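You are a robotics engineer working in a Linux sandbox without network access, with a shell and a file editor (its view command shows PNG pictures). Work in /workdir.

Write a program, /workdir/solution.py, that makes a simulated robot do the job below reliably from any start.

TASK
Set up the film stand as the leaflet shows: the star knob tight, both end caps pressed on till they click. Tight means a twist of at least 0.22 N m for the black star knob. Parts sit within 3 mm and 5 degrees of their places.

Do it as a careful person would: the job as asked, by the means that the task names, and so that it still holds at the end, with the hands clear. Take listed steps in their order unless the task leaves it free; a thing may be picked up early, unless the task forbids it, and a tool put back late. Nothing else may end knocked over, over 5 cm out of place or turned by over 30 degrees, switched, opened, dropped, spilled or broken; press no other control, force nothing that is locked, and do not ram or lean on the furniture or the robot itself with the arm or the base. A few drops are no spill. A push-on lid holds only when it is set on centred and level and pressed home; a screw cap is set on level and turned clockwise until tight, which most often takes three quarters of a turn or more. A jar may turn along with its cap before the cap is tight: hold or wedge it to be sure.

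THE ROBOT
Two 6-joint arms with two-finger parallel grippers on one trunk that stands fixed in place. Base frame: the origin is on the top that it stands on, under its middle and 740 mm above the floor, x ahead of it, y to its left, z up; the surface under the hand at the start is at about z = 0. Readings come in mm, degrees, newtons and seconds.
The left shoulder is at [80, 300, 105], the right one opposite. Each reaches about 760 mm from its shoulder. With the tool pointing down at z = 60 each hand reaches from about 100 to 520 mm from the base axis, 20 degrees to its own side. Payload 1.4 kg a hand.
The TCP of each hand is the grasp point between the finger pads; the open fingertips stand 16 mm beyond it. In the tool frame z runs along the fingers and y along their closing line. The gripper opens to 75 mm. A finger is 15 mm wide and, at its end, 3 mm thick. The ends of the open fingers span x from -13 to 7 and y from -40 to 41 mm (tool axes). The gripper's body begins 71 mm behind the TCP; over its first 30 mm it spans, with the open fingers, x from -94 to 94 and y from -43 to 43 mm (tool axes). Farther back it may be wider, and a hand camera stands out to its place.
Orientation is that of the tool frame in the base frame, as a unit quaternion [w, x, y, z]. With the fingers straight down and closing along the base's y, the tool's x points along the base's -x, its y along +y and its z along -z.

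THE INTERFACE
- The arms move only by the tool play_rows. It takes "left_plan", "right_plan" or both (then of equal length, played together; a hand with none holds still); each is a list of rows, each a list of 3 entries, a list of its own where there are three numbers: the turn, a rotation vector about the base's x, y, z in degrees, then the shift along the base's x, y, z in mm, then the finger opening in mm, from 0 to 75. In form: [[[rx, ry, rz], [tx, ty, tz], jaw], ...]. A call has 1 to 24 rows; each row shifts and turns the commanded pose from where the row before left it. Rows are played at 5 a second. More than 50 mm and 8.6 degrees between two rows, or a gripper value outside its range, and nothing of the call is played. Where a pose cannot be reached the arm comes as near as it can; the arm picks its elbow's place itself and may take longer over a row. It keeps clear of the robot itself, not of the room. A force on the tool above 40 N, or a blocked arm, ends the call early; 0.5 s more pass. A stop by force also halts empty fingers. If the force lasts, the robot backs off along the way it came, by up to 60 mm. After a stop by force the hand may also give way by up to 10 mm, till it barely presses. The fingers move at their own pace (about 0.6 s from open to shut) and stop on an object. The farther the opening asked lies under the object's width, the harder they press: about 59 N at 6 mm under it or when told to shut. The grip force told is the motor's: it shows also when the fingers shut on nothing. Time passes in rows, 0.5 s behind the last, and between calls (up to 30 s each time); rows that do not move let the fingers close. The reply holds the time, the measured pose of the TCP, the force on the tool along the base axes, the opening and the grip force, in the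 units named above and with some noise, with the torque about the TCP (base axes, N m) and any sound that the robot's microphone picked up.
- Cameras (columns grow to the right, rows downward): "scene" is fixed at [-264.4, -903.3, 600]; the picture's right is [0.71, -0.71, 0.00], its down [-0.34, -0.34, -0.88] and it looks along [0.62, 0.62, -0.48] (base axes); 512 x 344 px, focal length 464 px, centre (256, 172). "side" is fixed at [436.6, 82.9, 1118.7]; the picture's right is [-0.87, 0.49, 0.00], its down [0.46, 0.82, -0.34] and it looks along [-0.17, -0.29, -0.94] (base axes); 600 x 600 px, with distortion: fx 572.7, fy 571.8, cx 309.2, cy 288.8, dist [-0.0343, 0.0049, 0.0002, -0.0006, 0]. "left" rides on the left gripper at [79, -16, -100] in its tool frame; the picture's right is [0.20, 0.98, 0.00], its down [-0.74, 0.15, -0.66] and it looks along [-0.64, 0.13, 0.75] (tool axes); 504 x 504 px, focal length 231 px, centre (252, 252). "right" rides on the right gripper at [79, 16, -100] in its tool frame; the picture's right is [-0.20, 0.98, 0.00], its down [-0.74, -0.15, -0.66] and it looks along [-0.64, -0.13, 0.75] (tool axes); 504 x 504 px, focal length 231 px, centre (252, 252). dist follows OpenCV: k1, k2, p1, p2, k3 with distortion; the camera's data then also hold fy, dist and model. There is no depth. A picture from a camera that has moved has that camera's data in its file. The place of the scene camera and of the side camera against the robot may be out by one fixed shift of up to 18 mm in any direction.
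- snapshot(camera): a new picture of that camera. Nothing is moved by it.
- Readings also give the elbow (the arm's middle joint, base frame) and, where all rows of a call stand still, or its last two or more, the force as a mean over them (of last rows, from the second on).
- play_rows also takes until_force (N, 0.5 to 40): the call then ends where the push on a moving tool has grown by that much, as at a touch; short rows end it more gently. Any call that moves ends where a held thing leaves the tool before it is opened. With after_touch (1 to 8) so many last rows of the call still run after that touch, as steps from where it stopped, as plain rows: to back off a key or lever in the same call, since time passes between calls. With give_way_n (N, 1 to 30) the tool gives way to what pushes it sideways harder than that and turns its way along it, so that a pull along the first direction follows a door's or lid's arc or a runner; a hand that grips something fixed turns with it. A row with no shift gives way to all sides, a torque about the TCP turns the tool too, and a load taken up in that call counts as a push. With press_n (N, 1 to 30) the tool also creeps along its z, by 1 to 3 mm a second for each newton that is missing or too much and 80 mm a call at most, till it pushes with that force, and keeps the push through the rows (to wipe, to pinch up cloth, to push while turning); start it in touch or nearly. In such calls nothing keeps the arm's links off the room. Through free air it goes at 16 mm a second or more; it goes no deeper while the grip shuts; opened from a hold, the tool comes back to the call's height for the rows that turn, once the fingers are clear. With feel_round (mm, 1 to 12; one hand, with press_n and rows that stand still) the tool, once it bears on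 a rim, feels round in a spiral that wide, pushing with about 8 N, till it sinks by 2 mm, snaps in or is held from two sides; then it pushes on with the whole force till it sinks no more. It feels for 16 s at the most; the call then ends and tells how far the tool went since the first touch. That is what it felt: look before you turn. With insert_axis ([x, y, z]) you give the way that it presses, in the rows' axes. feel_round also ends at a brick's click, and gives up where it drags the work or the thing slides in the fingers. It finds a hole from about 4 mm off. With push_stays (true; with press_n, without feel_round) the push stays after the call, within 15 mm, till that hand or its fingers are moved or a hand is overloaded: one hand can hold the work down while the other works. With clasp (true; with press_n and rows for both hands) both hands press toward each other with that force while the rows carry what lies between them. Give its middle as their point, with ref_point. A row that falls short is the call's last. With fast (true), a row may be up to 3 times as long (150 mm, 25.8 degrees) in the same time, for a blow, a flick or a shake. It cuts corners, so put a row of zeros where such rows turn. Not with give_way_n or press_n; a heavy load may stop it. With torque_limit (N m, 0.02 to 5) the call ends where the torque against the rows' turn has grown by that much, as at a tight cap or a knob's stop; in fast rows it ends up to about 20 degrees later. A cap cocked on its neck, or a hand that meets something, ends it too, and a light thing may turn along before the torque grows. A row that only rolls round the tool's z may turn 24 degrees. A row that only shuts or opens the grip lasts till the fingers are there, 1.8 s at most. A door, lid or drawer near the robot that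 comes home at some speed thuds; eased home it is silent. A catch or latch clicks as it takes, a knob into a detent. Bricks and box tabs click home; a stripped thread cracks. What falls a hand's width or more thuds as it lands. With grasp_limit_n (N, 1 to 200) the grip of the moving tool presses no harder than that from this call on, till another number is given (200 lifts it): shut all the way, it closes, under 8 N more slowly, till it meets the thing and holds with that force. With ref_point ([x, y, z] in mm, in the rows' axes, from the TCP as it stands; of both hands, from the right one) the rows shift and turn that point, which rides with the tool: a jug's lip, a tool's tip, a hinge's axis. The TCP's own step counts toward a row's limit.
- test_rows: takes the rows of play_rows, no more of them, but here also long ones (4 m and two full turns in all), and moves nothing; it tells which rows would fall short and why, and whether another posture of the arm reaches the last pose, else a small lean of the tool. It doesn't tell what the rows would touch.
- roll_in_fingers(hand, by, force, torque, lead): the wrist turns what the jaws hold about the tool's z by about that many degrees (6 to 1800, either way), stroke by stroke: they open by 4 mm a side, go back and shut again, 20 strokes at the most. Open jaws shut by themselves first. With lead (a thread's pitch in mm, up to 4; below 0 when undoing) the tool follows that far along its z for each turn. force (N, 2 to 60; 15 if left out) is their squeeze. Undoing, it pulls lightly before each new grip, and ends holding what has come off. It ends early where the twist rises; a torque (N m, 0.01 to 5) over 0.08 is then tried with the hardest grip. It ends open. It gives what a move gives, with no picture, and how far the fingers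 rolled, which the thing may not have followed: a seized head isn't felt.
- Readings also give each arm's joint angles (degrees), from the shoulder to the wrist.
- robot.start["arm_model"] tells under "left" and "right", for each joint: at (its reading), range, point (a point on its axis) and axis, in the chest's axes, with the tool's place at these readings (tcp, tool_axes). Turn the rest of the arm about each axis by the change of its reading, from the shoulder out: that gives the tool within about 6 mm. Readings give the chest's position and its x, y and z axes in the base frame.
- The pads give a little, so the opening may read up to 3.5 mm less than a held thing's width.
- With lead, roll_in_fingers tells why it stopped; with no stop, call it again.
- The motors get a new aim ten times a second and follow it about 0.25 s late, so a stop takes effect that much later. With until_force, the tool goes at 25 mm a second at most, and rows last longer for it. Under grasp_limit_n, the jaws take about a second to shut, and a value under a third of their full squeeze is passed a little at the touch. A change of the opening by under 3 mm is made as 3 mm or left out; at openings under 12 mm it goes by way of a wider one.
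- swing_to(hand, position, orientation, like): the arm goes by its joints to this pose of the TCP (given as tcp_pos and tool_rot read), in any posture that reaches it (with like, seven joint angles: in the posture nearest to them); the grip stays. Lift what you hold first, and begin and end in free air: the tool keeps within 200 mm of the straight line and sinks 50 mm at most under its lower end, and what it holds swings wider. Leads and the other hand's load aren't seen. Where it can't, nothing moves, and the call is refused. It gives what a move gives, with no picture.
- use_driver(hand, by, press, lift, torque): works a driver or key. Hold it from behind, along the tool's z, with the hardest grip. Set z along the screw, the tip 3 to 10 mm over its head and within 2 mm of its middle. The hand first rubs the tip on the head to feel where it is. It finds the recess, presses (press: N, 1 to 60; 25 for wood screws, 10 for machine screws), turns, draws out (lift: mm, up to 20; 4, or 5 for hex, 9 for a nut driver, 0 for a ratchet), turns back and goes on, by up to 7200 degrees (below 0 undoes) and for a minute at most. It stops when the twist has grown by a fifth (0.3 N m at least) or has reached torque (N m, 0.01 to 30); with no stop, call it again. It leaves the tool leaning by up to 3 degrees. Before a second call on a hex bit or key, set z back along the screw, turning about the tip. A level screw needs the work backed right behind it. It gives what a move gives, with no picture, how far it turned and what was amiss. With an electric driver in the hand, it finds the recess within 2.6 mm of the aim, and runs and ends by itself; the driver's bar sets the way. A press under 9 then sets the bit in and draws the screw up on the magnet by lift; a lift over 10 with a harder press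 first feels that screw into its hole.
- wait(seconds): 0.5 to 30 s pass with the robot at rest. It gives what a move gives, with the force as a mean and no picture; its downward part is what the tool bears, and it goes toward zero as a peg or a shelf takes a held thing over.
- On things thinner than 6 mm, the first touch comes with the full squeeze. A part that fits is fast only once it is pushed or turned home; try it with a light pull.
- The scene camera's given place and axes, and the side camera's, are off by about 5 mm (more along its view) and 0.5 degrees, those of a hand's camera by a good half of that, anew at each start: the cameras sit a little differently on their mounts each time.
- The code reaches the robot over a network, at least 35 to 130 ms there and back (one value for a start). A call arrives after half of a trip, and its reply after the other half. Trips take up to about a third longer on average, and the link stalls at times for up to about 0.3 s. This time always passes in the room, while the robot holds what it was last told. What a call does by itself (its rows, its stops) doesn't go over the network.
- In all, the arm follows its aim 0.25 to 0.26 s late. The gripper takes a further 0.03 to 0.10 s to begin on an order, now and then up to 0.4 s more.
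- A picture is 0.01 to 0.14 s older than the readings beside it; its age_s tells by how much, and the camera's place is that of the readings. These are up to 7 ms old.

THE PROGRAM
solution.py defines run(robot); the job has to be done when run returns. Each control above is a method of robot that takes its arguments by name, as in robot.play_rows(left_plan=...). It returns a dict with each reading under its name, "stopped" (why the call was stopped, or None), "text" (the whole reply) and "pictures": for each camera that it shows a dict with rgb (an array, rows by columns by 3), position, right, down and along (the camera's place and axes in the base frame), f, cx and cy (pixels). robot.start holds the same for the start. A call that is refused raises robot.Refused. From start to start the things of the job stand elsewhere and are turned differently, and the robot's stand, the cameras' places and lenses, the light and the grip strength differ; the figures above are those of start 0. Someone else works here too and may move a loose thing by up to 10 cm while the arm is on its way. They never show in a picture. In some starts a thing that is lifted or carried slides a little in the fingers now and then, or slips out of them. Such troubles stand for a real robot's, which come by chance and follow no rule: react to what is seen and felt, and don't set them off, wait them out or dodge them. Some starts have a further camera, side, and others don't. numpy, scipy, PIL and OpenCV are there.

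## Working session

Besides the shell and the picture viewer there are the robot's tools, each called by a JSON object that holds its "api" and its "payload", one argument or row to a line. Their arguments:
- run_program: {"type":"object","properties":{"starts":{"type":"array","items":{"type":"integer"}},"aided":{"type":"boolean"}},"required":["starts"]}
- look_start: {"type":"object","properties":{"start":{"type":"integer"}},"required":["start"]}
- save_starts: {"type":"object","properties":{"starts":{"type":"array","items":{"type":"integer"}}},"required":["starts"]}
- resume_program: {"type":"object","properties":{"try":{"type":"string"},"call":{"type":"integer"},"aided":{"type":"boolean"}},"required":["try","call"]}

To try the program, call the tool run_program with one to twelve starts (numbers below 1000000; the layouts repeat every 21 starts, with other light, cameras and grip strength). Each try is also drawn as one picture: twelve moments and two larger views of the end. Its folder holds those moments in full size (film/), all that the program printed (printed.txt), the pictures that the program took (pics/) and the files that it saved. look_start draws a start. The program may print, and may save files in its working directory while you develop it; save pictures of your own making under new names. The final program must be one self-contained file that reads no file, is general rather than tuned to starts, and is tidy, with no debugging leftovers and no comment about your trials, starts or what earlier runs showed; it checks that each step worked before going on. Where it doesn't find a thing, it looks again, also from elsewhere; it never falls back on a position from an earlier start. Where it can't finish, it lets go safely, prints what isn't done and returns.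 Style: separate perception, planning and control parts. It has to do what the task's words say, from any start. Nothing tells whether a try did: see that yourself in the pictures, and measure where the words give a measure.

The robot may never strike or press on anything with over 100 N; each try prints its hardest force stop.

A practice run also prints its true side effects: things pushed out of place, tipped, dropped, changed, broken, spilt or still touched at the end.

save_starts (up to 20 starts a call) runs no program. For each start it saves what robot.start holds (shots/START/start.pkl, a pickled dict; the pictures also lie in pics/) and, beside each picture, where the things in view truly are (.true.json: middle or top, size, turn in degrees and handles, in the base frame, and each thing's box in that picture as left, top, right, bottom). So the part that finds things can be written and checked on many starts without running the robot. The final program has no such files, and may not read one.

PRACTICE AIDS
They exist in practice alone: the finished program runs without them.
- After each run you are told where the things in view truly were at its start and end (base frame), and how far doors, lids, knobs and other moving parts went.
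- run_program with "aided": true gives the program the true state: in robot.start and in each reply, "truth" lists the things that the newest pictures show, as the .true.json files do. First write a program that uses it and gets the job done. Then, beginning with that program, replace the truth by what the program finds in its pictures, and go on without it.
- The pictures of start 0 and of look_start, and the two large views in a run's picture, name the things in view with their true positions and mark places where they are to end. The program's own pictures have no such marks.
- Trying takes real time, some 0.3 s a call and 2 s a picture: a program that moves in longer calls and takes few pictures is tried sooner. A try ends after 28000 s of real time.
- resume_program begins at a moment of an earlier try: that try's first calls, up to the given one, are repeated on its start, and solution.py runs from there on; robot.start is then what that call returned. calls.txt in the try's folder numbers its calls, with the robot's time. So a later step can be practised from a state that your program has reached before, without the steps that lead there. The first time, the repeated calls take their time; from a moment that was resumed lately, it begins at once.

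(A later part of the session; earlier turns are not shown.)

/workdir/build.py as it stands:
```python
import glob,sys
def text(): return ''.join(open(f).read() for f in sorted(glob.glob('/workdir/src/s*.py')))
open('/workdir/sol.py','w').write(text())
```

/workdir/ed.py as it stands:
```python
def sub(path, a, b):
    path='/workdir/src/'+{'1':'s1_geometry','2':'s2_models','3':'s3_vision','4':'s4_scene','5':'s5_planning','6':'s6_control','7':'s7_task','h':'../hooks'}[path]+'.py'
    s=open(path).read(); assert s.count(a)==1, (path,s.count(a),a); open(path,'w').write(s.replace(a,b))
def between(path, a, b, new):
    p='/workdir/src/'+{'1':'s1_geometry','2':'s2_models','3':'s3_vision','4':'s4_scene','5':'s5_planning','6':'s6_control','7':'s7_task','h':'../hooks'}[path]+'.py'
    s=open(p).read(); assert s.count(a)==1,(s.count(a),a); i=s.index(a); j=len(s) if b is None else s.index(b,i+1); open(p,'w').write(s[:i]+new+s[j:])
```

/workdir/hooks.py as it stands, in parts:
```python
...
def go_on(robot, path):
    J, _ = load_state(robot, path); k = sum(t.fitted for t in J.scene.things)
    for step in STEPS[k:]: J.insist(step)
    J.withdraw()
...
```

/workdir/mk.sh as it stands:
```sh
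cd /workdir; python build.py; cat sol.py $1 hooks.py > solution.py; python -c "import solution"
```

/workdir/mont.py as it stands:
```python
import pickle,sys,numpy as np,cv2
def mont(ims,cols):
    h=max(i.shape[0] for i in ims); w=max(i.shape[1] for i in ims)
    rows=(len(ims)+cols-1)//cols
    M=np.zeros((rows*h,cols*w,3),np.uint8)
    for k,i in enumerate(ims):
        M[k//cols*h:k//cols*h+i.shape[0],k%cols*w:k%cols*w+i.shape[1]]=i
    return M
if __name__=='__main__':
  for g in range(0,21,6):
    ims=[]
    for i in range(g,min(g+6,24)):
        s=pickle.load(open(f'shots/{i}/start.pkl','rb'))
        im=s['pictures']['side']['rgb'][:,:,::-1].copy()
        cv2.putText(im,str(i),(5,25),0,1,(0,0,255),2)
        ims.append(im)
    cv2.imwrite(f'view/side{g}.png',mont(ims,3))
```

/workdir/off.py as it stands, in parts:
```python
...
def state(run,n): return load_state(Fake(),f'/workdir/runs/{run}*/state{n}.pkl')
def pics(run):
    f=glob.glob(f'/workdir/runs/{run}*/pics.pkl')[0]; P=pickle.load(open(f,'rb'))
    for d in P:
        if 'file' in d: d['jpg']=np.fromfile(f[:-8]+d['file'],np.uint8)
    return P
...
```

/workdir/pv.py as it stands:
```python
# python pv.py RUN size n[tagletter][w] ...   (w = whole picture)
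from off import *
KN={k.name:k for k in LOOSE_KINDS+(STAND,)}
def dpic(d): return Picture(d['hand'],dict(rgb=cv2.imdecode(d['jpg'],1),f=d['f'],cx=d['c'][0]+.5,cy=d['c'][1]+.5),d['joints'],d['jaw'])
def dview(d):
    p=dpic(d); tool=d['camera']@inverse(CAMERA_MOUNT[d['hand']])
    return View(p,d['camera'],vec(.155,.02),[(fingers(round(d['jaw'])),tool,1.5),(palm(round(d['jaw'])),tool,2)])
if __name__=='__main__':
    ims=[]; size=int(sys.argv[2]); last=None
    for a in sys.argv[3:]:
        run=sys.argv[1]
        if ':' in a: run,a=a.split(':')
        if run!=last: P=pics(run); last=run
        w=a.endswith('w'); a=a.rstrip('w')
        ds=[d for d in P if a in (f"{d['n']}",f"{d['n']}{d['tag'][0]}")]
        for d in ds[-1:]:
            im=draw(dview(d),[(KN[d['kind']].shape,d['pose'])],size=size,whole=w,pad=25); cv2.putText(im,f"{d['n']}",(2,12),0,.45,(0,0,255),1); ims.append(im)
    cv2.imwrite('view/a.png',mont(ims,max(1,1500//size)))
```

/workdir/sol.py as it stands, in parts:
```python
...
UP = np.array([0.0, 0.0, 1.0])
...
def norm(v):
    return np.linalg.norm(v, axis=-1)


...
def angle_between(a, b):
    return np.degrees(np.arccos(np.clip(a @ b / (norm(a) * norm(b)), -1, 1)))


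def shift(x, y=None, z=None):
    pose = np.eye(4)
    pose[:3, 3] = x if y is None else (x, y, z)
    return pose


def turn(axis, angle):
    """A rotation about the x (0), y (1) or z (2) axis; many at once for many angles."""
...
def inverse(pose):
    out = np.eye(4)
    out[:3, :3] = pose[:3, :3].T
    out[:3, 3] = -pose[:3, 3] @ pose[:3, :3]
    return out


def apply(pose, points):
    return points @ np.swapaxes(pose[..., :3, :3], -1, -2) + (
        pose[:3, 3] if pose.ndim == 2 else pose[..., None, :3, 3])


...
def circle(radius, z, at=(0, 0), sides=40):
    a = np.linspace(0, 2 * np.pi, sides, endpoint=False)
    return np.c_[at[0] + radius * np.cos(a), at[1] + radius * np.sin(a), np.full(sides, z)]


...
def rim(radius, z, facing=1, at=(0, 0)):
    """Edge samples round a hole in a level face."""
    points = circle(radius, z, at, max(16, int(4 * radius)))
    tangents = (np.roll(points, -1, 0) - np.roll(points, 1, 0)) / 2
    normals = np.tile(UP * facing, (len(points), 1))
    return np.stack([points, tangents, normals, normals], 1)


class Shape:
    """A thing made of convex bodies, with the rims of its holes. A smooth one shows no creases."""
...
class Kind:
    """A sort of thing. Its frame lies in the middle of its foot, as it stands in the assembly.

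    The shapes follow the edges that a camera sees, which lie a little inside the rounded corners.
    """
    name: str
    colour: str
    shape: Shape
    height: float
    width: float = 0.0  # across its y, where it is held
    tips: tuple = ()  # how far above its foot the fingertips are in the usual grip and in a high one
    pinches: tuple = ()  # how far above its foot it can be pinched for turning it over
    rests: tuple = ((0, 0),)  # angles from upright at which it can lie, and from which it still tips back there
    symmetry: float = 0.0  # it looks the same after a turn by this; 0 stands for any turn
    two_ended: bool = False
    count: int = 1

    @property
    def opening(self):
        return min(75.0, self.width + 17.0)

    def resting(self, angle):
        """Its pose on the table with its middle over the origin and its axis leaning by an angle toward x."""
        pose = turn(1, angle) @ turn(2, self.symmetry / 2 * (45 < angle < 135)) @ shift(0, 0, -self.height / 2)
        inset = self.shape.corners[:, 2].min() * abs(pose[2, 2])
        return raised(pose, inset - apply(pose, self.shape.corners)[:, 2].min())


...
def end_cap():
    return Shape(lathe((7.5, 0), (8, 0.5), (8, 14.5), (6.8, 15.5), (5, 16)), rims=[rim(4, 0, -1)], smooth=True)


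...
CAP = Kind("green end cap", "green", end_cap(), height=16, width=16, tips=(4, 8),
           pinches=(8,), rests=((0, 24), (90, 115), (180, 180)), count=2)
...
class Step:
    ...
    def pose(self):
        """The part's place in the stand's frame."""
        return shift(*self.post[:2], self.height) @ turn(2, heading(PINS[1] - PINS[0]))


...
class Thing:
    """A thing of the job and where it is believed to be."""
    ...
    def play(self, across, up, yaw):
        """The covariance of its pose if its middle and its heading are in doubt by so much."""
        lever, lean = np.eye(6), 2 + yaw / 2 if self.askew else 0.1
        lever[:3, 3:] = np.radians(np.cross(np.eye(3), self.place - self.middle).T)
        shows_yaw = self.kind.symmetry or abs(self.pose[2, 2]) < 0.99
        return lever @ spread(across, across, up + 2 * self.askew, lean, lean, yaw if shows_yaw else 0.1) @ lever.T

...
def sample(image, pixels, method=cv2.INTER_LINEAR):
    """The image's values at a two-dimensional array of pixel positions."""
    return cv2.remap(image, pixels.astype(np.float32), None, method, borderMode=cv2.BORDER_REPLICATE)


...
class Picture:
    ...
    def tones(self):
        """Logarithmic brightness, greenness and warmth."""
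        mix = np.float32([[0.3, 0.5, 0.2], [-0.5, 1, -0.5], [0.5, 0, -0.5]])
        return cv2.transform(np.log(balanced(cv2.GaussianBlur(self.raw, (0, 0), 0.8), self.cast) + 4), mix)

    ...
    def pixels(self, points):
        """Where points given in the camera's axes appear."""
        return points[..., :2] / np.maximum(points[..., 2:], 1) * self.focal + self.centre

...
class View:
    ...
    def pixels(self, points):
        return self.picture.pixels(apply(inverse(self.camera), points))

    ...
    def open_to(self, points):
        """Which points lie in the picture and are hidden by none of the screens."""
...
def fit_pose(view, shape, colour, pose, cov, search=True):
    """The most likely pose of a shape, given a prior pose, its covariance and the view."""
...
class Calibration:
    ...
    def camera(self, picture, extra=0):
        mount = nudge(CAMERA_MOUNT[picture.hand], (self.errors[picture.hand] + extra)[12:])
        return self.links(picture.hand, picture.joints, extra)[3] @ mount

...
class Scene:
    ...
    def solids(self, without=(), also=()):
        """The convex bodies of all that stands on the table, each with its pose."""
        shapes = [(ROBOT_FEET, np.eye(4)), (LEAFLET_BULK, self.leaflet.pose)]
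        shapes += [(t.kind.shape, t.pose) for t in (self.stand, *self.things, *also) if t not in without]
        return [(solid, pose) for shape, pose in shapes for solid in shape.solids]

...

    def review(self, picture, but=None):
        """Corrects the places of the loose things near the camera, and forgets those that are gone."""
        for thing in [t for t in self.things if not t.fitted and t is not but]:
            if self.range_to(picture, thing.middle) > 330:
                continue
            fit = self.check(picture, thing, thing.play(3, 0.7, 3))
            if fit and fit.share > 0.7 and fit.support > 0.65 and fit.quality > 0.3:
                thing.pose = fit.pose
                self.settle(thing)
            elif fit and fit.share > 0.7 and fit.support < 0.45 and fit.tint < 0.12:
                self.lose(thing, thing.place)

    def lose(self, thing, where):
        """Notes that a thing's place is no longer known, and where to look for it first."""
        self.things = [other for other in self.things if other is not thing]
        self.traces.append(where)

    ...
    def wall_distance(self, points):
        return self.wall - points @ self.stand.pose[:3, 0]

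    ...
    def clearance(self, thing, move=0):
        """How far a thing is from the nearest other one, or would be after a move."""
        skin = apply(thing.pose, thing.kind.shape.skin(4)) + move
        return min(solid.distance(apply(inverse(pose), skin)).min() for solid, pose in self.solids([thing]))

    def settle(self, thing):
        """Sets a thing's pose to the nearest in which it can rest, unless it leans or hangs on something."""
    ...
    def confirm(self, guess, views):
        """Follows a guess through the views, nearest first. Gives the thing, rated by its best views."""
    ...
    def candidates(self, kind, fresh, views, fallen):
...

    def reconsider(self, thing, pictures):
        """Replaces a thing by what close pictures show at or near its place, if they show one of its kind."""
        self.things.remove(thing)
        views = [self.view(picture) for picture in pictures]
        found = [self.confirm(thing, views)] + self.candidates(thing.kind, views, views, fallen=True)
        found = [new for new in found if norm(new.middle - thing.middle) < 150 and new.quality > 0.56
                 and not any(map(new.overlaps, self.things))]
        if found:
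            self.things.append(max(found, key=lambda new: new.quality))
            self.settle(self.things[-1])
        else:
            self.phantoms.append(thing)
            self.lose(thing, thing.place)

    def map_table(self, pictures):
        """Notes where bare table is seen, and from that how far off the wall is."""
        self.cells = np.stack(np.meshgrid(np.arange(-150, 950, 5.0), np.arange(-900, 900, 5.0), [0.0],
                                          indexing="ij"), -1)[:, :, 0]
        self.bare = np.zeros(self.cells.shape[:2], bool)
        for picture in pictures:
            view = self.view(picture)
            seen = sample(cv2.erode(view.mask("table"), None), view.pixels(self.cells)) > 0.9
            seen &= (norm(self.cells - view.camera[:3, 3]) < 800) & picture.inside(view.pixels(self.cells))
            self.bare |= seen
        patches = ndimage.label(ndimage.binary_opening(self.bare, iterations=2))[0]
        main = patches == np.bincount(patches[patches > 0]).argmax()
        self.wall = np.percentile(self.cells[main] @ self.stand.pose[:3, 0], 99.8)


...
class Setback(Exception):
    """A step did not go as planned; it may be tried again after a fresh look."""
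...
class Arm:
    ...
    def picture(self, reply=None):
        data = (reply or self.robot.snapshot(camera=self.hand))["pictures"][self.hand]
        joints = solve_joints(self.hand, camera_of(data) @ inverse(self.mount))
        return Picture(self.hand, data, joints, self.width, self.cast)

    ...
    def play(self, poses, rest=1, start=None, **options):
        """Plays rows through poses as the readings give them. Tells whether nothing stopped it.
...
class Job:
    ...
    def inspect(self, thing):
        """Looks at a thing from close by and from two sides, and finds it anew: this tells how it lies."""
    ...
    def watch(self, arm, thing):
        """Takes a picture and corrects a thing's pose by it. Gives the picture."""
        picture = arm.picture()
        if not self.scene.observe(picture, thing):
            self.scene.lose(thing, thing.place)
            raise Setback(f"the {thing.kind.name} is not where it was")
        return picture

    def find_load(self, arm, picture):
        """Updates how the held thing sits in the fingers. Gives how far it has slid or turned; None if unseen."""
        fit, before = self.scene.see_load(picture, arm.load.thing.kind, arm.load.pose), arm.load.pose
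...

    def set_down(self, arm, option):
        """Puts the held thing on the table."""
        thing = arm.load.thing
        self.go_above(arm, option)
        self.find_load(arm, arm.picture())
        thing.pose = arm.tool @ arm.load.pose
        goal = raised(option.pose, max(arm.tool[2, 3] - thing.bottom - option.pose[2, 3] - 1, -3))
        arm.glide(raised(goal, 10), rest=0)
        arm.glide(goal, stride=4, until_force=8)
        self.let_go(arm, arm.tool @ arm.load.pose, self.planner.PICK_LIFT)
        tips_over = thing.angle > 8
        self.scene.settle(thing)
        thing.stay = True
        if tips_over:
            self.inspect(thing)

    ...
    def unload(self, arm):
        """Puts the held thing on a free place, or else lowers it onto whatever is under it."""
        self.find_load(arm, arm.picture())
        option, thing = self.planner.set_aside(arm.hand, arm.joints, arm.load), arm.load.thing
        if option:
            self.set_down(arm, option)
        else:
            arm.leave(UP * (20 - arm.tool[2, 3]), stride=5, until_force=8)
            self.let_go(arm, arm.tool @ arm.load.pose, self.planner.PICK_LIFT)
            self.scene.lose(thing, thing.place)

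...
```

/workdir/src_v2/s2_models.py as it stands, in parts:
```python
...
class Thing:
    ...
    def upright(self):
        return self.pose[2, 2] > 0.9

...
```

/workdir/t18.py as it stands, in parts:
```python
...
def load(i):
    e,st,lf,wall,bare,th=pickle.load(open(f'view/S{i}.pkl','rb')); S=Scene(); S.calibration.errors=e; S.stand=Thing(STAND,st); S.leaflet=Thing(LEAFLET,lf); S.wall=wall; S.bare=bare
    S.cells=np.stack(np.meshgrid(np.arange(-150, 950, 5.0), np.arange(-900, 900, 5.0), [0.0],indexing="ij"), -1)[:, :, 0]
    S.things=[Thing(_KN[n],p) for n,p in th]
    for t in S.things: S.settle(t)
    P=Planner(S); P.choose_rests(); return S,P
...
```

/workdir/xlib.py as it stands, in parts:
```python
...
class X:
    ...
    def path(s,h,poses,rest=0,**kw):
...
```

View /workdir/view/a.png

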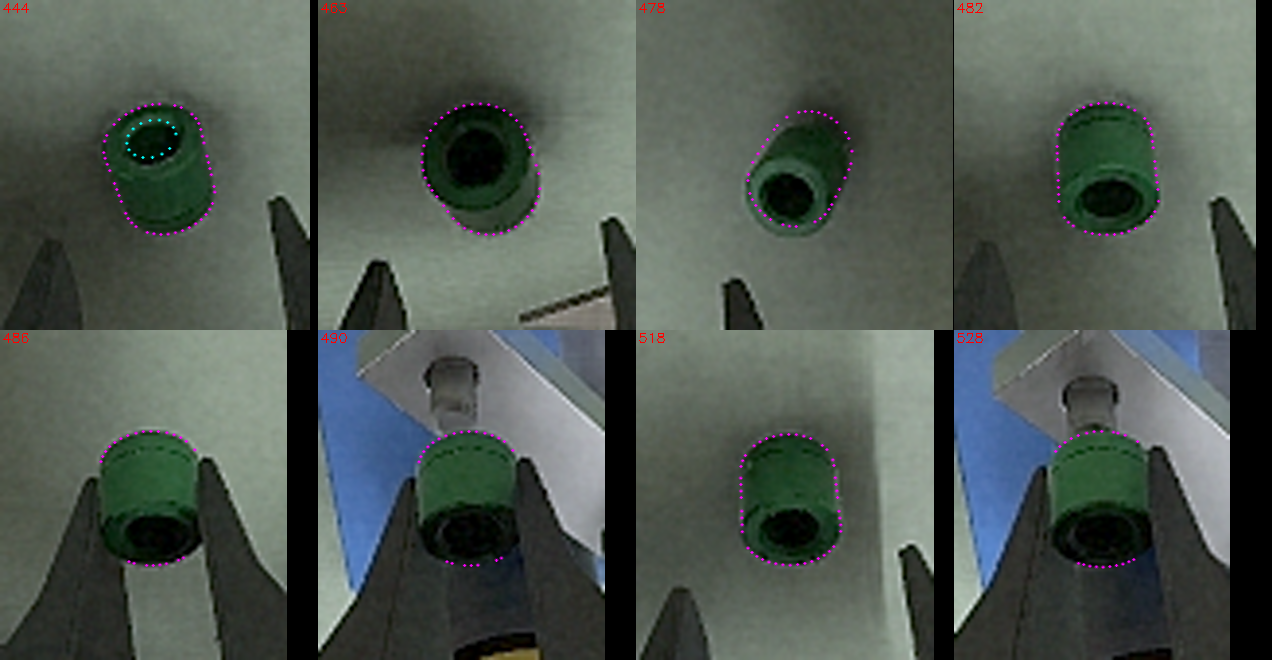

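```bash
cd /workdir
cat > t63.py <<'E'
from off import *
from pv import dpic,dview
import os
runs=sorted(os.path.basename(d) for d in glob.glob('runs/04[0-9]_*')+glob.glob('runs/05*') if os.path.exists(d+'/pics.pkl'))
out=[];ims=[]
for run in runs:
    f=f'runs/{run}/pics.pkl'
    try: P=pickle.load(open(f,'rb'))
    except Exception: continue
    for d in P:
        if d['kind']!='green end cap' or d['tag'] not in('obs',) : continue
        if 'file' in d: d['jpg']=np.fromfile(f[:-8]+d['file'],np.uint8)
        v=dview(d); pose=d['pose']; eye=apply(inverse(pose),v.camera[:3,3]); z=16*(eye[2]>8); cos=abs(eye[2]-z)/norm(eye-UP*z)
        t=v.picture.tones()
        a,b=(np.median(sample(t,v.pixels(apply(pose,circle(r,z)))[None])[0],0) for r in (1.5,6.3))
        out.append((a[0]-b[0],run,d['n'],z,cos,b[0],a[1]-b[1],Thing(CAP,pose).angle,d))
out.sort(key=lambda o:o[0])
for o in out[:62]: print(f'{o[0]:.2f}',*o[1:4],f'cos{o[4]:.2f} lv{o[5]:.2f} g{o[6]:.2f} a{o[7]:.0f}')
print(len(out),np.percentile([o[0] for o in out[62:]],[0,5,50,95,100]))
print([(round(float(o[0]),2),o[1],o[2]) for o in out[62:] if o[3]==0])
pickle.dump([o[-1] for o in out[:62]],open('/tmp/c.pkl','wb'))
E
python -W ignore t63.py
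```

```text
-1.86 053_start303 732 16 cos0.78 lv3.86 g0.15 a0
-1.77 053_start303 588 16 cos0.78 lv3.84 g0.20 a0
-1.74 053_start303 660 16 cos0.77 lv3.81 g0.16 a0
-1.72 053_start303 696 16 cos0.78 lv3.78 g0.19 a0
-1.71 053_start303 516 16 cos0.77 lv3.88 g0.29 a0
-1.70 053_start303 518 16 cos0.69 lv3.37 g-0.18 a0
-1.69 053_start303 624 16 cos0.78 lv3.77 g-0.01 a0
-1.66 053_start303 590 16 cos0.68 lv3.29 g-0.25 a0
-1.63 053_start303 552 16 cos0.78 lv3.76 g-0.00 a0
-1.50 053_start303 626 16 cos0.68 lv3.26 g-0.21 a0
-1.49 053_start303 734 16 cos0.68 lv3.20 g-0.22 a0
-1.49 053_start303 480 16 cos0.76 lv4.12 g0.36 a0
-1.47 053_start303 482 16 cos0.68 lv3.43 g-0.00 a0
-1.45 053_start303 662 16 cos0.67 lv3.08 g-0.35 a0
-1.40 053_start303 554 16 cos0.68 lv3.22 g-0.25 a0
-1.32 053_start303 698 16 cos0.68 lv3.15 g-0.18 a0
-1.30 053_start303 463 16 cos0.92 lv2.90 g-0.43 a90
-1.25 053_start303 425 0 cos0.70 lv3.57 g0.43 a90
-1.13 053_start303 442 0 cos0.60 lv3.64 g0.46 a90
-1.06 053_start303 461 16 cos0.84 lv2.97 g-0.08 a90
-1.02 053_start303 444 0 cos0.70 lv3.28 g0.20 a90
-0.90 053_start303 423 0 cos0.61 lv3.71 g0.31 a90
-0.63 051_start311 377 16 cos0.28 lv3.98 g0.31 a0
-0.50 046_start164 374 16 cos0.26 lv4.22 g0.25 a0
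-0.48 051_start303 446 16 cos0.32 lv4.29 g0.34 a90
-0.44 052_start303 424 16 cos0.31 lv4.04 g0.30 a90
-0.40 051_start304 404 16 cos0.75 lv3.34 g0.43 a0
-0.39 051_start311 375 16 cos0.40 lv3.96 g0.29 a0
-0.36 051_start303 472 0 cos0.38 lv3.74 g0.44 a90
-0.35 046_start164 372 16 cos0.41 lv4.23 g0.27 a0
-0.35 045_start152 390 16 cos0.76 lv3.75 g0.20 a0
-0.33 051_start301 352 16 cos0.77 lv3.28 g0.28 a0
-0.30 045_start149 355 16 cos0.57 lv3.32 g0.13 a0
-0.29 046_start162 432 16 cos0.78 lv4.18 g0.26 a0
-0.29 051_start303 514 16 cos0.68 lv3.41 g0.25 a0
-0.27 052_start303 467 16 cos0.67 lv3.48 g0.08 a0
-0.27 045_start154 323 16 cos0.77 lv3.72 g0.28 a0
-0.27 051_start305 331 16 cos0.65 lv3.38 g0.29 a0
-0.26 051_start303 470 0 cos0.30 lv4.10 g0.25 a90
-0.25 052_start303 426 16 cos0.39 lv3.90 g0.33 a90
-0.23 045_start148 349 16 cos0.78 lv3.88 g0.17 a0
-0.23 051_start309 436 16 cos0.77 lv4.01 g0.23 a0
-0.22 045_start150 365 16 cos0.77 lv3.81 g0.30 a0
-0.22 046_start165 325 16 cos0.77 lv3.73 g0.27 a0
-0.21 051_start303 424 16 cos0.35 lv4.01 g0.38 a90
-0.21 046_start162 434 16 cos0.68 lv3.20 g0.17 a0
-0.21 041_start81 514 16 cos0.76 lv3.68 g0.33 a0
-0.20 041_start63 542 16 cos0.75 lv3.43 g0.34 a0
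-0.20 045_start149 353 16 cos0.69 lv4.08 g0.23 a0
-0.20 045_start156 488 16 cos0.78 lv4.02 g0.17 a0
-0.19 051_start300 323 16 cos0.76 lv3.69 g0.23 a0
-0.19 043_start67 651 16 cos0.76 lv3.63 g0.22 a0
-0.19 046_start158 338 16 cos0.66 lv3.45 g0.18 a0
-0.19 051_start301 350 16 cos0.84 lv3.87 g0.13 a0
-0.19 053_start303 403 16 cos0.46 lv3.68 g0.41 a90
-0.19 045_start157 465 16 cos0.76 lv3.54 g0.32 a0
-0.18 051_start303 403 16 cos0.36 lv3.99 g0.39 a90
-0.18 046_start163 376 16 cos0.75 lv3.91 g0.21 a0
-0.18 045_start148 351 16 cos0.69 lv3.37 g0.08 a0
-0.18 052_start303 465 16 cos0.77 lv3.93 g0.23 a0
-0.18 045_start147 362 16 cos0.77 lv3.41 g0.33 a0
-0.17 051_start309 438 16 cos0.68 lv3.05 g0.03 a0
195 [-0.17 -0.14 -0.02  0.05  0.18]
[(-0.16, '051_start303', 449), (0.0, '051_start303', 457)]
```

```bash
cd /workdir; python - <<'E'
from ed import *
sub('4','''    def review(self, picture, but=None):''','''    def is_reversed(self, picture, cap):
        """Whether a cap's dark hole shows at the wrong end, or not at the right one. Its outline does not tell."""
        view = self.view(picture, without=[cap])
        eye = apply(inverse(cap.pose), view.camera[:3, 3])
        shows_top = eye[2] > 0
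        rings = apply(cap.pose, np.array([circle(radius, CAP.height * shows_top) for radius in (1.5, 6.3)]))
        middle, edge = np.median(sample(picture.tones(), view.pixels(rings))[..., 0], 1)
        return abs(eye[2]) > norm(eye) / 2 and view.open_to(rings[0]).all() and (middle < edge - 0.65) == shows_top

    def review(self, picture, but=None):''')
sub('4','''                 and not any(map(new.overlaps, self.things))]
        if found:''','''                 and not any(map(new.overlaps, self.things))]
        if thing.kind is CAP:
            for new in found:
                new.pose = max(new.pose, new.reversed, key=lambda pose: pose[:, 2] @ thing.pose[:, 2] + 0.5 * (pose is new.pose))
        if found:''')
sub('2','''    @property
    def ends(self):
        """The poses in which it looks as it does, apart from turns about its axis."""
        return [self.pose] + [self.pose @ shift(0, 0, self.kind.height) @ turn(0, 180)] * self.kind.two_ended
''','''    @property
    def reversed(self):
        """Its pose if it were turned end for end."""
        return self.pose @ shift(0, 0, self.kind.height) @ turn(0, 180)

    @property
    def ends(self):
        """The poses in which it looks as it does, apart from turns about its axis."""
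        return [self.pose] + [self.reversed] * self.kind.two_ended
''')
between('4','    def reconsider(self','    def map_table','''    def reconsider(self, thing, pictures):
        """Replaces a thing by what close pictures show at or near its place, if they show one of its kind."""
        self.things.remove(thing)
        views = [self.view(picture) for picture in pictures]
        found = [self.confirm(thing, views)] + self.candidates(thing.kind, views, views, fallen=True)
        found = [new for new in found if norm(new.middle - thing.middle) < 150 and new.quality > 0.56
                 and not any(map(new.overlaps, self.things))]
        if not found:
            self.phantoms.append(thing)
            self.lose(thing, thing.place)
            return
        new = max(found, key=lambda new: new.quality)
        if new.kind is CAP and angle_between(new.pose[:3, 2], thing.pose[:3, 2]) > 120:
            new.pose = new.reversed  # a cap's outline can't overrule what is known of its open end
        self.things.append(new)
        self.settle(new)

''')
sub('7','''            raise Setback(f"the {thing.kind.name} is not where it was")
''','''            raise Setback(f"the {thing.kind.name} is not where it was")
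        if thing.kind is CAP and self.scene.is_reversed(picture, thing):
            thing.pose = thing.reversed
            raise Setback(f"the {thing.kind.name} lies the other way round")
''')
E
cat > x3.py <<'E'

def run(robot):
    go_on(robot, '/workdir/runs/053_start303/state478.pkl')
E
bash mk.sh x3.py; grep -n "^47[6-9]\|^48[0-1]" runs/053_start303/calls.txt; wc -l runs/053_start303/calls.txt; head -3 runs/053_start303/calls.txt
```

```text
476:476 975.7 s play_rows
477:477 977.7 s play_rows
478:478 977.8 s snapshot
479:479 987.7 s play_rows
480:480 987.8 s snapshot
481:481 989.4 s play_rows
758 runs/053_start303/calls.txt
1 1.2 s play_rows
2 3.0 s play_rows
3 6.2 s play_rows
```

{"api": "resume_program", "payload": {
  "try": "053_start303",
  "call": 478
}}

```text
start 303: the program ran to its end; ended at 1602 s after 352 calls; force stops 0; side effects: film cap0 is still touched; picture: runs/054_start303/film.png
truly, at the start (base frame, mm): cork brake disc middle [307.0, 352.0, 5.0], turned -75.0 degrees; red core plug middle [533.0, 378.0, 15.0], turned 163.0 degrees; black film roll middle [189.0, 223.0, 30.0], turned -35.0 degrees; yellow core plug middle [653.0, 429.0, 15.0], turned 151.0 degrees; steel pressure ring middle [388.0, 308.0, 5.0], turned 59.0 degrees; white guide roller middle [221.0, 81.0, 38.0], turned -36.0 degrees; white guide roller middle [61.0, 171.0, 48.0], turned 85.0 degrees; tie bar middle [30.0, 143.0, 5.0], turned -135.0 degrees; black star knob middle [84.0, -78.0, 12.0], turned 113.0 degrees; green end cap middle [178.0, 34.0, 8.0], turned -158.0 degrees; green end cap middle [238.0, -130.0, 8.0], turned 179.0 degrees; roller holder middle [202.0, -39.0, 20.0], turned -135.0 degrees; leaflet middle [527.0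, -28.0, 133.0], turned -134.0 degrees
truly, at the end (base frame, mm): cork brake disc middle [368.0, 198.0, 17.0], turned -105.0 degrees; red core plug middle [367.0, 198.0, 37.0], turned 135.0 degrees; black film roll middle [367.0, 198.0, 62.0], turned -68.0 degrees; yellow core plug middle [367.0, 199.0, 87.0], turned 179.0 degrees; steel pressure ring middle [367.0, 198.0, 107.0], turned 8.0 degrees; white guide roller middle [293.0, 152.0, 50.0], turned -1.0 degrees; white guide roller middle [290.0, 91.0, 50.0], turned 109.0 degrees; tie bar middle [291.0, 122.0, 92.0], turned -93.0 degrees; black star knob middle [368.0, 198.0, 124.0], turned -104.0 degrees; green end cap middle [302.0, 87.0, 121.0], turned 145.0 degrees; green end cap middle [293.0, 152.0, 106.0], turned 106.0 degrees; roller holder middle [202.0, -39.0, 20.0], turned -135.0 degrees; leaflet middle [527.0, -28.0, 133.0], turned -134.0 degrees
Setback: the green end cap does not go on its post.
Setback: the green end cap does not go on its post.
Setback: the green end cap does not go on its post.
Setback: the green end cap does not go on its post.
Setback: the green end cap does not go on its post.
Setback: the green end cap does not go on its post.
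Setback: the green end cap does not go on its post.
Setback: the green end cap does not go on its post.
Setback: the green end cap does not go on its post.
Setback: the green end cap does not go on its post.
lution.py", line 2313, in insist
    raise Stuck(f"the {step.kind.name} could not be fitted")
<run_path>.Stuck: the green end cap could not be fitted
```

```bash
cd /workdir; cut -c1-200 runs/054_start303/log.txt | grep -v "look\|STATE insp"| head -70
```

```text
[478 0s] PLAN green end cap [ 312.75 -263.03    0.  ] right tilt 16 cost 2.7 lift 21/21 back 0 skew 0 from 0deg/tool 16
[480 984s] obs green end cap s0.85 sh1.00 [ 307.1 -259.    -0.5] [ 307.2 -259.    -0.5]
[482 985s] obs green end cap s0.62 sh1.00 [ 307.5 -258.7   -0.1] [ 307.3 -258.9   -0.3]
[483 987s]    r 5 [  0.2  -0.4 -18.1] {'until_force': 12} [304.1, -256.8, 18.8] F [-0.7, -0.1, 1.3] M [-0.02, 0.04, 0.03] w 32.6 []
[484 988s] grip 15.0
[486 990s] load green end cap s1.00 sh0.47 shift [-0.  -0.5 -0.6 -0.   0.  -0. ] at [ 282.89 -310.92   49.94]
[486 990s] STATE taken green end cap
[488 995s] load green end cap s1.00 sh0.46 shift [-0.1 -0.5 -0.4 -0.   0.1 -0. ] at [ 110.54 -102.44  157.27]
[490 997s] load green end cap s0.96 sh0.46 shift [ 0.1 -0.5 -0.8 -0.  -0.  -0. ] at [ 20.56 -74.31 120.38]
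[490 997s] obs film stand s0.93 sh0.50 [329.3 160.8  -0.3] [328.5 161.5   0.1]
[490 997s] load green end cap s0.96 sh0.46 shift [ 0.  -0.  -0.1  0.  -0.  -0. ] at [ 20.01 -74.25 120.7 ]
[492 998s] load green end cap s1.00 sh0.46 shift [ 0.1  0.  -0.1  0.  -0.  -0. ] at [ 21.   -76.7  111.99]
[492 998s] obs film stand s0.97 sh0.46 [329.5 160.9   0.1] [328.5 161.4   0.1]
[492 998s] load green end cap s1.00 sh0.46 shift [ 0.   0.  -0.1  0.  -0.  -0. ] at [ 20.66 -76.7  111.98]
[495 1002s] ODD r 7 [  0.1   0.4 -10.2] {'until_force': 8} [289.5, 90.3, 128.4] F [-2.6, -3.3, -1.8] M [0.0, 0.0, -0.02] w 14.9 ["stopped in row 6 (right hand): the force on the tool changed by as muc
[495 1002s] sunk 0.7 [-0.79 -0.33]
[499 1006s] ODD r 7 [ -0.6   0.3 -10.4] {'until_force': 8} [291.3, 91.7, 127.7] F [2.0, 2.7, 2.5] M [-0.04, 0.0, 0.02] w 14.9 ["stopped in row 5 (right hand): the force on the tool changed by as much 
[499 1006s] sunk 0.7 [0.43 0.43]
[501 1008s] load green end cap s1.00 sh0.46 shift [-0.   0.  -0.   0.   0.1 -0. ] at [ 20.45 -72.07 114.74]
[501 1008s] obs film stand s0.96 sh0.48 [329.3 160.7  -0.2] [328.5 161.3   0.1]
[501 1008s] load green end cap s1.00 sh0.46 shift [ 0.  0. -0.  0.  0. -0.] at [ 20.18 -72.05 114.83]
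[504 1012s] ODD r 7 [ -0.4  -0.2 -11.2] {'until_force': 8} [289.9, 90.3, 128.0] F [-3.6, -4.1, -1.0] M [0.01, 0.03, 0.02] w 14.9 ["stopped in row 7 (right hand): the force on the tool changed by as mu
[504 1012s] sunk 0.7 [-0.49  0.01]
[505 1029s] ODD r 8 [0 0 0] {'press_n': 5, 'feel_round': 5} [294.4, 90.0, 127.1] F [1.2, 4.6, 7.6] M [-0.02, 0.11, -0.04] w 14.7 ['the right tool went since the first touch: [2.7, 1.1, -0.1]']
[505 1029s] sunk 1.8 [0. 0.]
[506 1030s] SETBACK the green end cap does not go on its post
[507 1033s]    r 10 [ 0.5  0.1 28.2] {'until_force': 15} [303.1, 86.5, 161.8] F [-2.2, -4.3, -1.8] M [-0.01, 0.03, -0.02] w 14.7 []
[508 1033s] load green end cap s1.00 sh0.47 shift [-0.1  0.1  0.3  0.   0.1 -0. ] at [ 32.48 -68.64 140.35]
[510 1038s] load green end cap s1.00 sh0.47 shift [ 0.1 -0.2 -0.1  0.   0.1 -0. ] at [ 116.71 -114.41   28.44]
[512 1041s]    r 5 [  0.2  -1.3 -12.3] {'until_force': 8} [327.3, -3.2, 18.2] F [-0.5, -0.1, 1.0] M [-0.04, 0.02, -0.01] w 14.7 []
[514 1044s] STATE recovered
[514 1044s] PLAN green end cap [330.09  -0.79   0.  ] right tilt 16 cost 2.7 lift 21/21 back 0 skew 0 from 0deg/tool 16
[516 1048s] obs green end cap s0.73 sh1.00 [331.5  -3.   -0.2] [331.5  -3.   -0.2]
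[518 1050s] obs green end cap s0.78 sh1.00 [331.4  -2.6  -0.5] [331.5  -2.7  -0.5]
[519 1052s]    r 6 [  0.4   1.7 -20.4] {'until_force': 12} [329.6, -5.6, 19.7] F [-2.0, -0.8, 1.0] M [-0.01, 0.05, 0.03] w 32.8 []
[520 1054s] grip 14.9
[522 1055s] load green end cap s1.00 sh0.37 shift [-1.3 -0.4 -0.8 -0.   0.3 -0. ] at [ 119.5  -112.42   49.11]
[522 1055s] STATE taken green end cap
[524 1057s] load green end cap s1.00 sh0.37 shift [-1.4 -0.4 -0.7 -0.1  0.3 -0. ] at [ 119.73 -112.55  131.11]
[526 1060s] load green end cap s0.82 sh0.42 shift [-0.9 -0.1 -1.3 -0.   0.  -0. ] at [ 19.69 -73.71 124.46]
[526 1060s] obs film stand s0.95 sh0.51 [327.6 161.7   0.2] [328.4 161.4   0.1]
[526 1060s] load green end cap s0.82 sh0.42 shift [ 0.1  0.1 -0.1  0.  -0.1  0. ] at [ 19.77 -73.84 124.55]
[528 1061s] load green end cap s0.90 sh0.40 shift [-0.3 -0.4  0.2 -0.1  0.3 -0. ] at [ 19.4  -76.27 112.41]
[528 1061s] obs film stand s0.97 sh0.47 [327.9 161.8   0.4] [328.4 161.4   0.1]
[528 1061s] load green end cap s0.90 sh0.38 shift [-0.2 -0.1  0.3 -0.   0.2 -0. ] at [ 19.57 -75.95 112.13]
[531 1066s] ODD r 7 [ -0.   -0.4 -10.2] {'until_force': 8} [289.6, 89.4, 125.7] F [-0.3, -1.2, 0.8] M [-0.04, -0.01, 0.0] w 14.7 ["stopped in row 7 (right hand): the force on the tool changed by as mu
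[531 1066s] sunk 1.7 [ 1.48 -0.64]
[535 1070s] ODD r 6 [ 0.2  1.4 -8.8] {'until_force': 8} [289.6, 90.7, 125.7] F [0.1, 0.4, 1.6] M [-0.06, 0.0, 0.01] w 14.7 ["stopped in row 5 (right hand): the force on the tool changed by as much as 
[535 1070s] sunk 0.1 [ 0.05 -0.94]
[537 1071s] load green end cap s0.95 sh0.38 shift [ 0.2  0.  -0.2 -0.  -0.2  0. ] at [ 18.15 -72.64 113.62]
[537 1071s] obs film stand s0.94 sh0.48 [327.6 161.9   0. ] [328.4 161.5   0.1]
[537 1071s] load green end cap s0.90 sh0.40 shift [ 0.1  0.  -0.2 -0.  -0.1  0. ] at [ 18.24 -72.83 113.87]
[540 1075s] ODD r 6 [ 0.6  1.6 -8.3] {'until_force': 8} [287.2, 89.8, 125.9] F [-1.1, -0.9, 1.4] M [0.0, -0.01, -0.01] w 14.7 ["stopped in row 6 (right hand): the force on the tool changed by as much 
[540 1075s] sunk 0.9 [-1.17 -0.82]
[541 1092s] ODD r 8 [0 0 0] {'press_n': 5, 'feel_round': 5} [291.8, 89.4, 125.1] F [-0.9, 3.8, 7.7] M [-0.02, 0.05, -0.01] w 14.7 ['the right tool went since the first touch: [1.6, 1.2, 0.0]']
[541 1092s] sunk 1.9 [0. 0.]
[542 1094s] SETBACK the green end cap does not go on its post
[543 1097s]    r 12 [ 0.6  0.  36.3] {'until_force': 15} [302.6, 88.4, 167.9] F [-1.1, -4.7, -1.7] M [0.02, 0.0, 0.02] w 14.7 []
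[544 1097s] load green end cap s0.95 sh0.37 shift [-0.4 -0.   0.6 -0.   0.2  0. ] at [ 31.07 -66.23 148.87]
[546 1102s] load green end cap s1.00 sh0.37 shift [-0.2 -0.   0.3 -0.   0.1  0. ] at [ 117.25 -113.63   26.23]
[548 1105s]    r 5 [ -0.3   0.7 -12. ] {'until_force': 8} [325.6, -3.1, 17.8] F [-2.7, -4.0, 1.2] M [0.02, -0.05, 0.0] w 14.7 []
[550 1108s] STATE recovered
[550 1108s] PLAN green end cap [329.56   0.26   0.  ] right tilt 16 cost 2.7 lift 21/21 back 0 skew 0 from 0deg/tool 16
[552 1112s] obs green end cap s0.68 sh1.00 [330.3  -1.2  -0.5] [330.3  -1.2  -0.5]
[554 1114s] obs green end cap s0.66 sh1.00 [330.9  -1.2  -0.7] [330.7  -1.1  -0.7]
[555 1116s]    r 5 [  1.8   0.5 -19.3] {'until_force': 12} [327.9, -5.4, 20.7] F [-0.5, -0.6, 0.3] M [-0.02, 0.01, 0.03] w 32.8 []
[556 1117s] grip 14.7
[558 1119s] load green end cap s1.00 sh0.45 shift [-0.1 -0.5  0.  -0.   0.2 -0. ] at [ 118.4  -112.84   47.32]
[558 1119s] STATE taken green end cap
[560 1121s] load green end cap s1.00 sh0.43 shift [-0.2 -0.4  0.2 -0.   0.3 -0. ] at [ 116.86 -112.98  131.01]
```

```bash
cd /workdir; python -W ignore pv.py 054_start303 330 480o 482o 486l 490l 516o 518o 552o 558l; grep -c is_reversed solution.py
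```

```text
2
```

View /workdir/view/a.png

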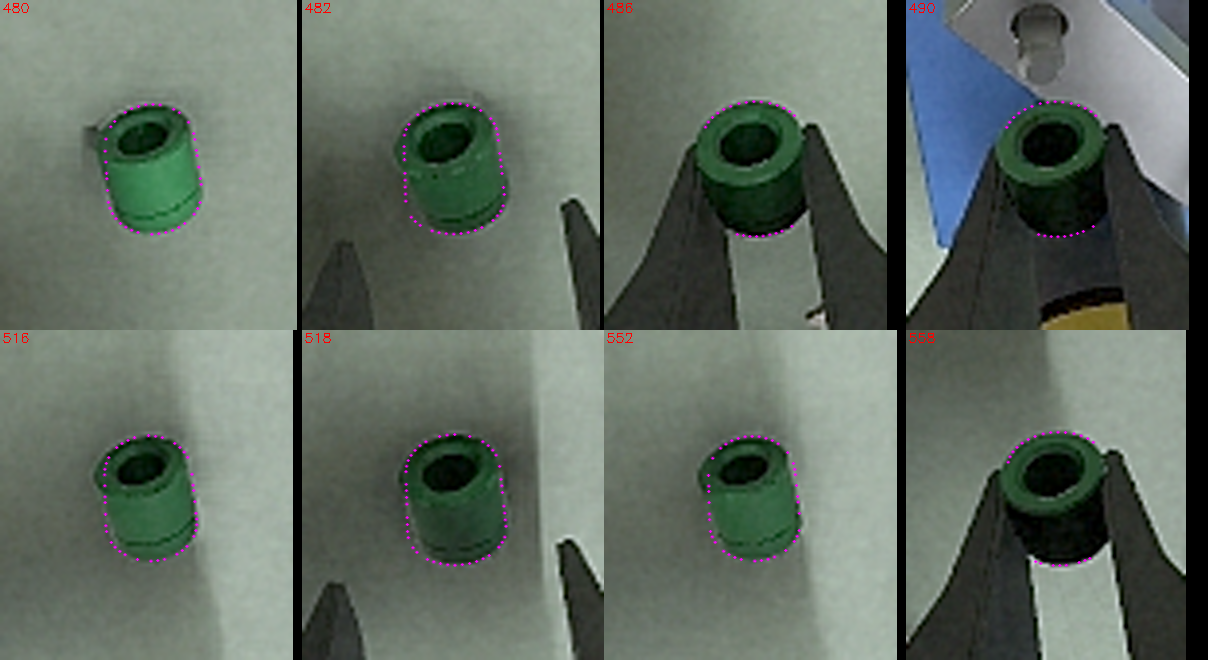

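```bash
cd /workdir; cat > t64.py <<'E'
from off import *
from pv import dpic,dview
P=[d for d in pics('053_start303') if d['tag']=='obs' and d['kind']=='green end cap' and d['n']>=423]
V=[]
for d in P:
    t=Thing(CAP,d['pose']); v=dview(d)
    if apply(inverse(t.pose),v.camera[:3,3])[2]>8: t.pose=t.reversed
    V.append((v,t))
for rims in ([],[4],[4.2],[4.4],[4.6],[4.8],[5.0],[5.3],[3.8]):
    sh=Shape(CAP.shape.solids[0],rims=[rim(r,0,-1) for r in rims],smooth=True)
    s=[fit_pose(v,sh,'green',t.pose,t.play(1,1,3)).support for v,t in V]
    print(rims,np.round(np.mean(s),2),np.round(s,2)[:12])
E
python -W ignore t64.py
```

```text
[] 0.97 [1.   1.   1.   0.98 1.   0.94 1.   1.   0.98 0.85 1.   0.96]
[4] 0.83 [0.76 0.83 0.78 0.78 0.85 0.84 0.87 0.84 0.89 0.76 0.85 0.81]
[4.2] 0.8 [0.77 0.79 0.76 0.75 0.81 0.81 0.86 0.78 0.82 0.74 0.84 0.81]
[4.4] 0.79 [0.84 0.81 0.82 0.74 0.82 0.83 0.81 0.76 0.8  0.71 0.82 0.81]
[4.6] 0.8 [0.88 0.81 0.84 0.76 0.77 0.86 0.86 0.75 0.82 0.7  0.81 0.81]
[4.8] 0.85 [0.89 0.89 0.88 0.87 0.89 0.88 0.86 0.85 0.81 0.77 0.84 0.82]
[5.0] 0.87 [0.91 0.94 0.9  0.93 0.9  0.9  0.83 0.89 0.81 0.79 0.86 0.87]
[5.3] 0.84 [0.88 0.94 0.93 0.94 0.91 0.84 0.82 0.87 0.75 0.79 0.85 0.87]
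[3.8] 0.84 [0.81 0.89 0.8  0.86 0.81 0.83 0.87 0.85 0.85 0.76 0.87 0.8 ]
```

```bash
cd /workdir; python - <<'E'
from ed import *
sub('2',"rims=[rim(4, 0, -1)], smooth=True)","rims=[rim(5, 0, -1)], smooth=True)")
sub('7','''    def set_down(self, arm, option):
        """Puts the held thing on the table."""''','''    def set_down(self, arm, option, in_doubt=False):
        """Puts the held thing on the table, and looks at it closely unless it is sure to stand upright."""''')
sub('7','''        tips_over = thing.angle > 8
        self.scene.settle(thing)
        thing.stay = True
        if tips_over:
            self.inspect(thing)''','''        in_doubt |= thing.angle > 8
        self.scene.settle(thing)
        thing.stay = True
        if in_doubt:
            self.inspect(thing)''')
sub('7','''        if option:
            self.set_down(arm, option)''','''        if option:
            self.set_down(arm, option, in_doubt=True)''')
E
bash mk.sh x3.py
```

```text
(no output)
```

{"api": "resume_program", "payload": {
  "try": "053_start303",
  "call": 478
}}

```text
start 303: the program ran to its end; ended at 1186 s after 62 calls; force stops 0; side effects: none; picture: runs/055_start303/film.png
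truly, at the start (base frame, mm): cork brake disc middle [307.0, 352.0, 5.0], turned -75.0 degrees; red core plug middle [533.0, 378.0, 15.0], turned 163.0 degrees; black film roll middle [189.0, 223.0, 30.0], turned -35.0 degrees; yellow core plug middle [653.0, 429.0, 15.0], turned 151.0 degrees; steel pressure ring middle [388.0, 308.0, 5.0], turned 59.0 degrees; white guide roller middle [221.0, 81.0, 38.0], turned -36.0 degrees; white guide roller middle [61.0, 171.0, 48.0], turned 85.0 degrees; tie bar middle [30.0, 143.0, 5.0], turned -135.0 degrees; black star knob middle [84.0, -78.0, 12.0], turned 113.0 degrees; green end cap middle [178.0, 34.0, 8.0], turned -158.0 degrees; green end cap middle [238.0, -130.0, 8.0], turned 179.0 degrees; roller holder middle [202.0, -39.0, 20.0], turned -135.0 degrees; leaflet middle [527.0, -28.0, 133.0], turned -134.0 degrees
truly, at the end (base frame, mm): cork brake disc middle [368.0, 198.0, 17.0], turned -105.0 degrees; red core plug middle [367.0, 198.0, 37.0], turned 135.0 degrees; black film roll middle [367.0, 198.0, 62.0], turned -68.0 degrees; yellow core plug middle [367.0, 199.0, 87.0], turned 179.0 degrees; steel pressure ring middle [367.0, 198.0, 107.0], turned 8.0 degrees; white guide roller middle [293.0, 152.0, 50.0], turned -1.0 degrees; white guide roller middle [290.0, 91.0, 50.0], turned 109.0 degrees; tie bar middle [291.0, 122.0, 92.0], turned -93.0 degrees; black star knob middle [368.0, 198.0, 124.0], turned -104.0 degrees; green end cap middle [467.0, -257.0, 8.0], turned -138.0 degrees; green end cap middle [293.0, 152.0, 106.0], turned 106.0 degrees; roller holder middle [202.0, -39.0, 20.0], turned -135.0 degrees; leaflet middle [527.0, -28.0, 133.0], turned -134.0 degrees
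Setback: the green end cap slipped out of the fingers.
Setback: there is no way to bring the green end cap to its place.
Setback: there is no way to bring the green end cap to its place.
ep.kind)
  File "solution.py", line 2001, in find
    raise Stuck(f"the {kind.name} was not found")
<run_path>.Stuck: the green end cap was not found
```

```bash
cd /workdir; cut -c1-200 runs/055_start303/log.txt | grep "PLAN\|SETB\|parts\|obs green\|STATE fit"| head -70
```

```text
[478 0s] PLAN green end cap [ 312.75 -263.03    0.  ] right tilt 16 cost 2.7 lift 21/21 back 0 skew 0 from 0deg/tool 16
[480 984s] obs green end cap s0.85 sh1.00 [ 307.2 -258.9   -0.5] [ 307.3 -258.9   -0.4]
[482 986s] obs green end cap s0.60 sh1.00 [ 307.7 -258.6   -0.3] [ 307.5 -258.8   -0.4]
[488 994s] SETBACK the green end cap slipped out of the fingers
[492 1002s] parts 11 ['green end cap']
[495 1010s] parts 12 [] | green end cap [ 470. -255.    8.] a180 q0.88 
[495 1010s] PLAN None
[495 1010s] PLAN None
[495 1010s] PLAN drag green end cap [ 470. -255.    8.] None
[495 1010s] SETBACK there is no way to bring the green end cap to its place
[497 1046s] parts 11 ['green end cap']
[499 1051s] parts 12 [] | green end cap [ 470. -256.    8.] a180 q0.77 
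[499 1051s] PLAN None
[499 1051s] PLAN None
[499 1051s] PLAN drag green end cap [ 470. -256.    8.] None
[499 1051s] SETBACK there is no way to bring the green end cap to its place
[501 1086s] parts 11 ['green end cap']
[503 1092s] parts 12 [] | green end cap [ 470. -256.    8.] a0 q0.56 
[503 1092s] parts 11 ['green end cap'] | again
[506 1102s] parts 11 ['green end cap']
[509 1110s] parts 11 ['green end cap']
[512 1118s] parts 11 ['green end cap']
[514 1123s] parts 11 ['green end cap']
[517 1128s] parts 12 [] | green end cap [ 471. -256.    8.] a0 q0.55 
[517 1128s] parts 11 ['green end cap'] | again
[519 1134s] parts 11 ['green end cap']
[521 1140s] parts 11 ['green end cap']
[524 1149s] parts 11 ['green end cap']
[527 1157s] parts 11 ['green end cap']
[529 1160s] parts 11 ['green end cap']
[532 1167s] parts 11 ['green end cap']
[535 1177s] parts 11 ['green end cap']
[537 1179s] parts 11 ['green end cap']
[540 1186s] parts 11 ['green end cap']
```

```bash
cd /workdir; python -W ignore pv.py 055_start303 500 495fw 499fw 499f; cat > t65.py <<'E'
from off import *
J,_=state('055_start303',495); S=J.scene
t=S.things[-1]; print(t.kind.name,apply(inverse(S.leaflet.pose),t.middle),S.wall_distance(t.middle),S.clearance(t))
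E
python -W ignore t65.py
```

```text
green end cap [  30.55 -294.34  106.16] 435.76709743678805 -1.4837820981200487
```

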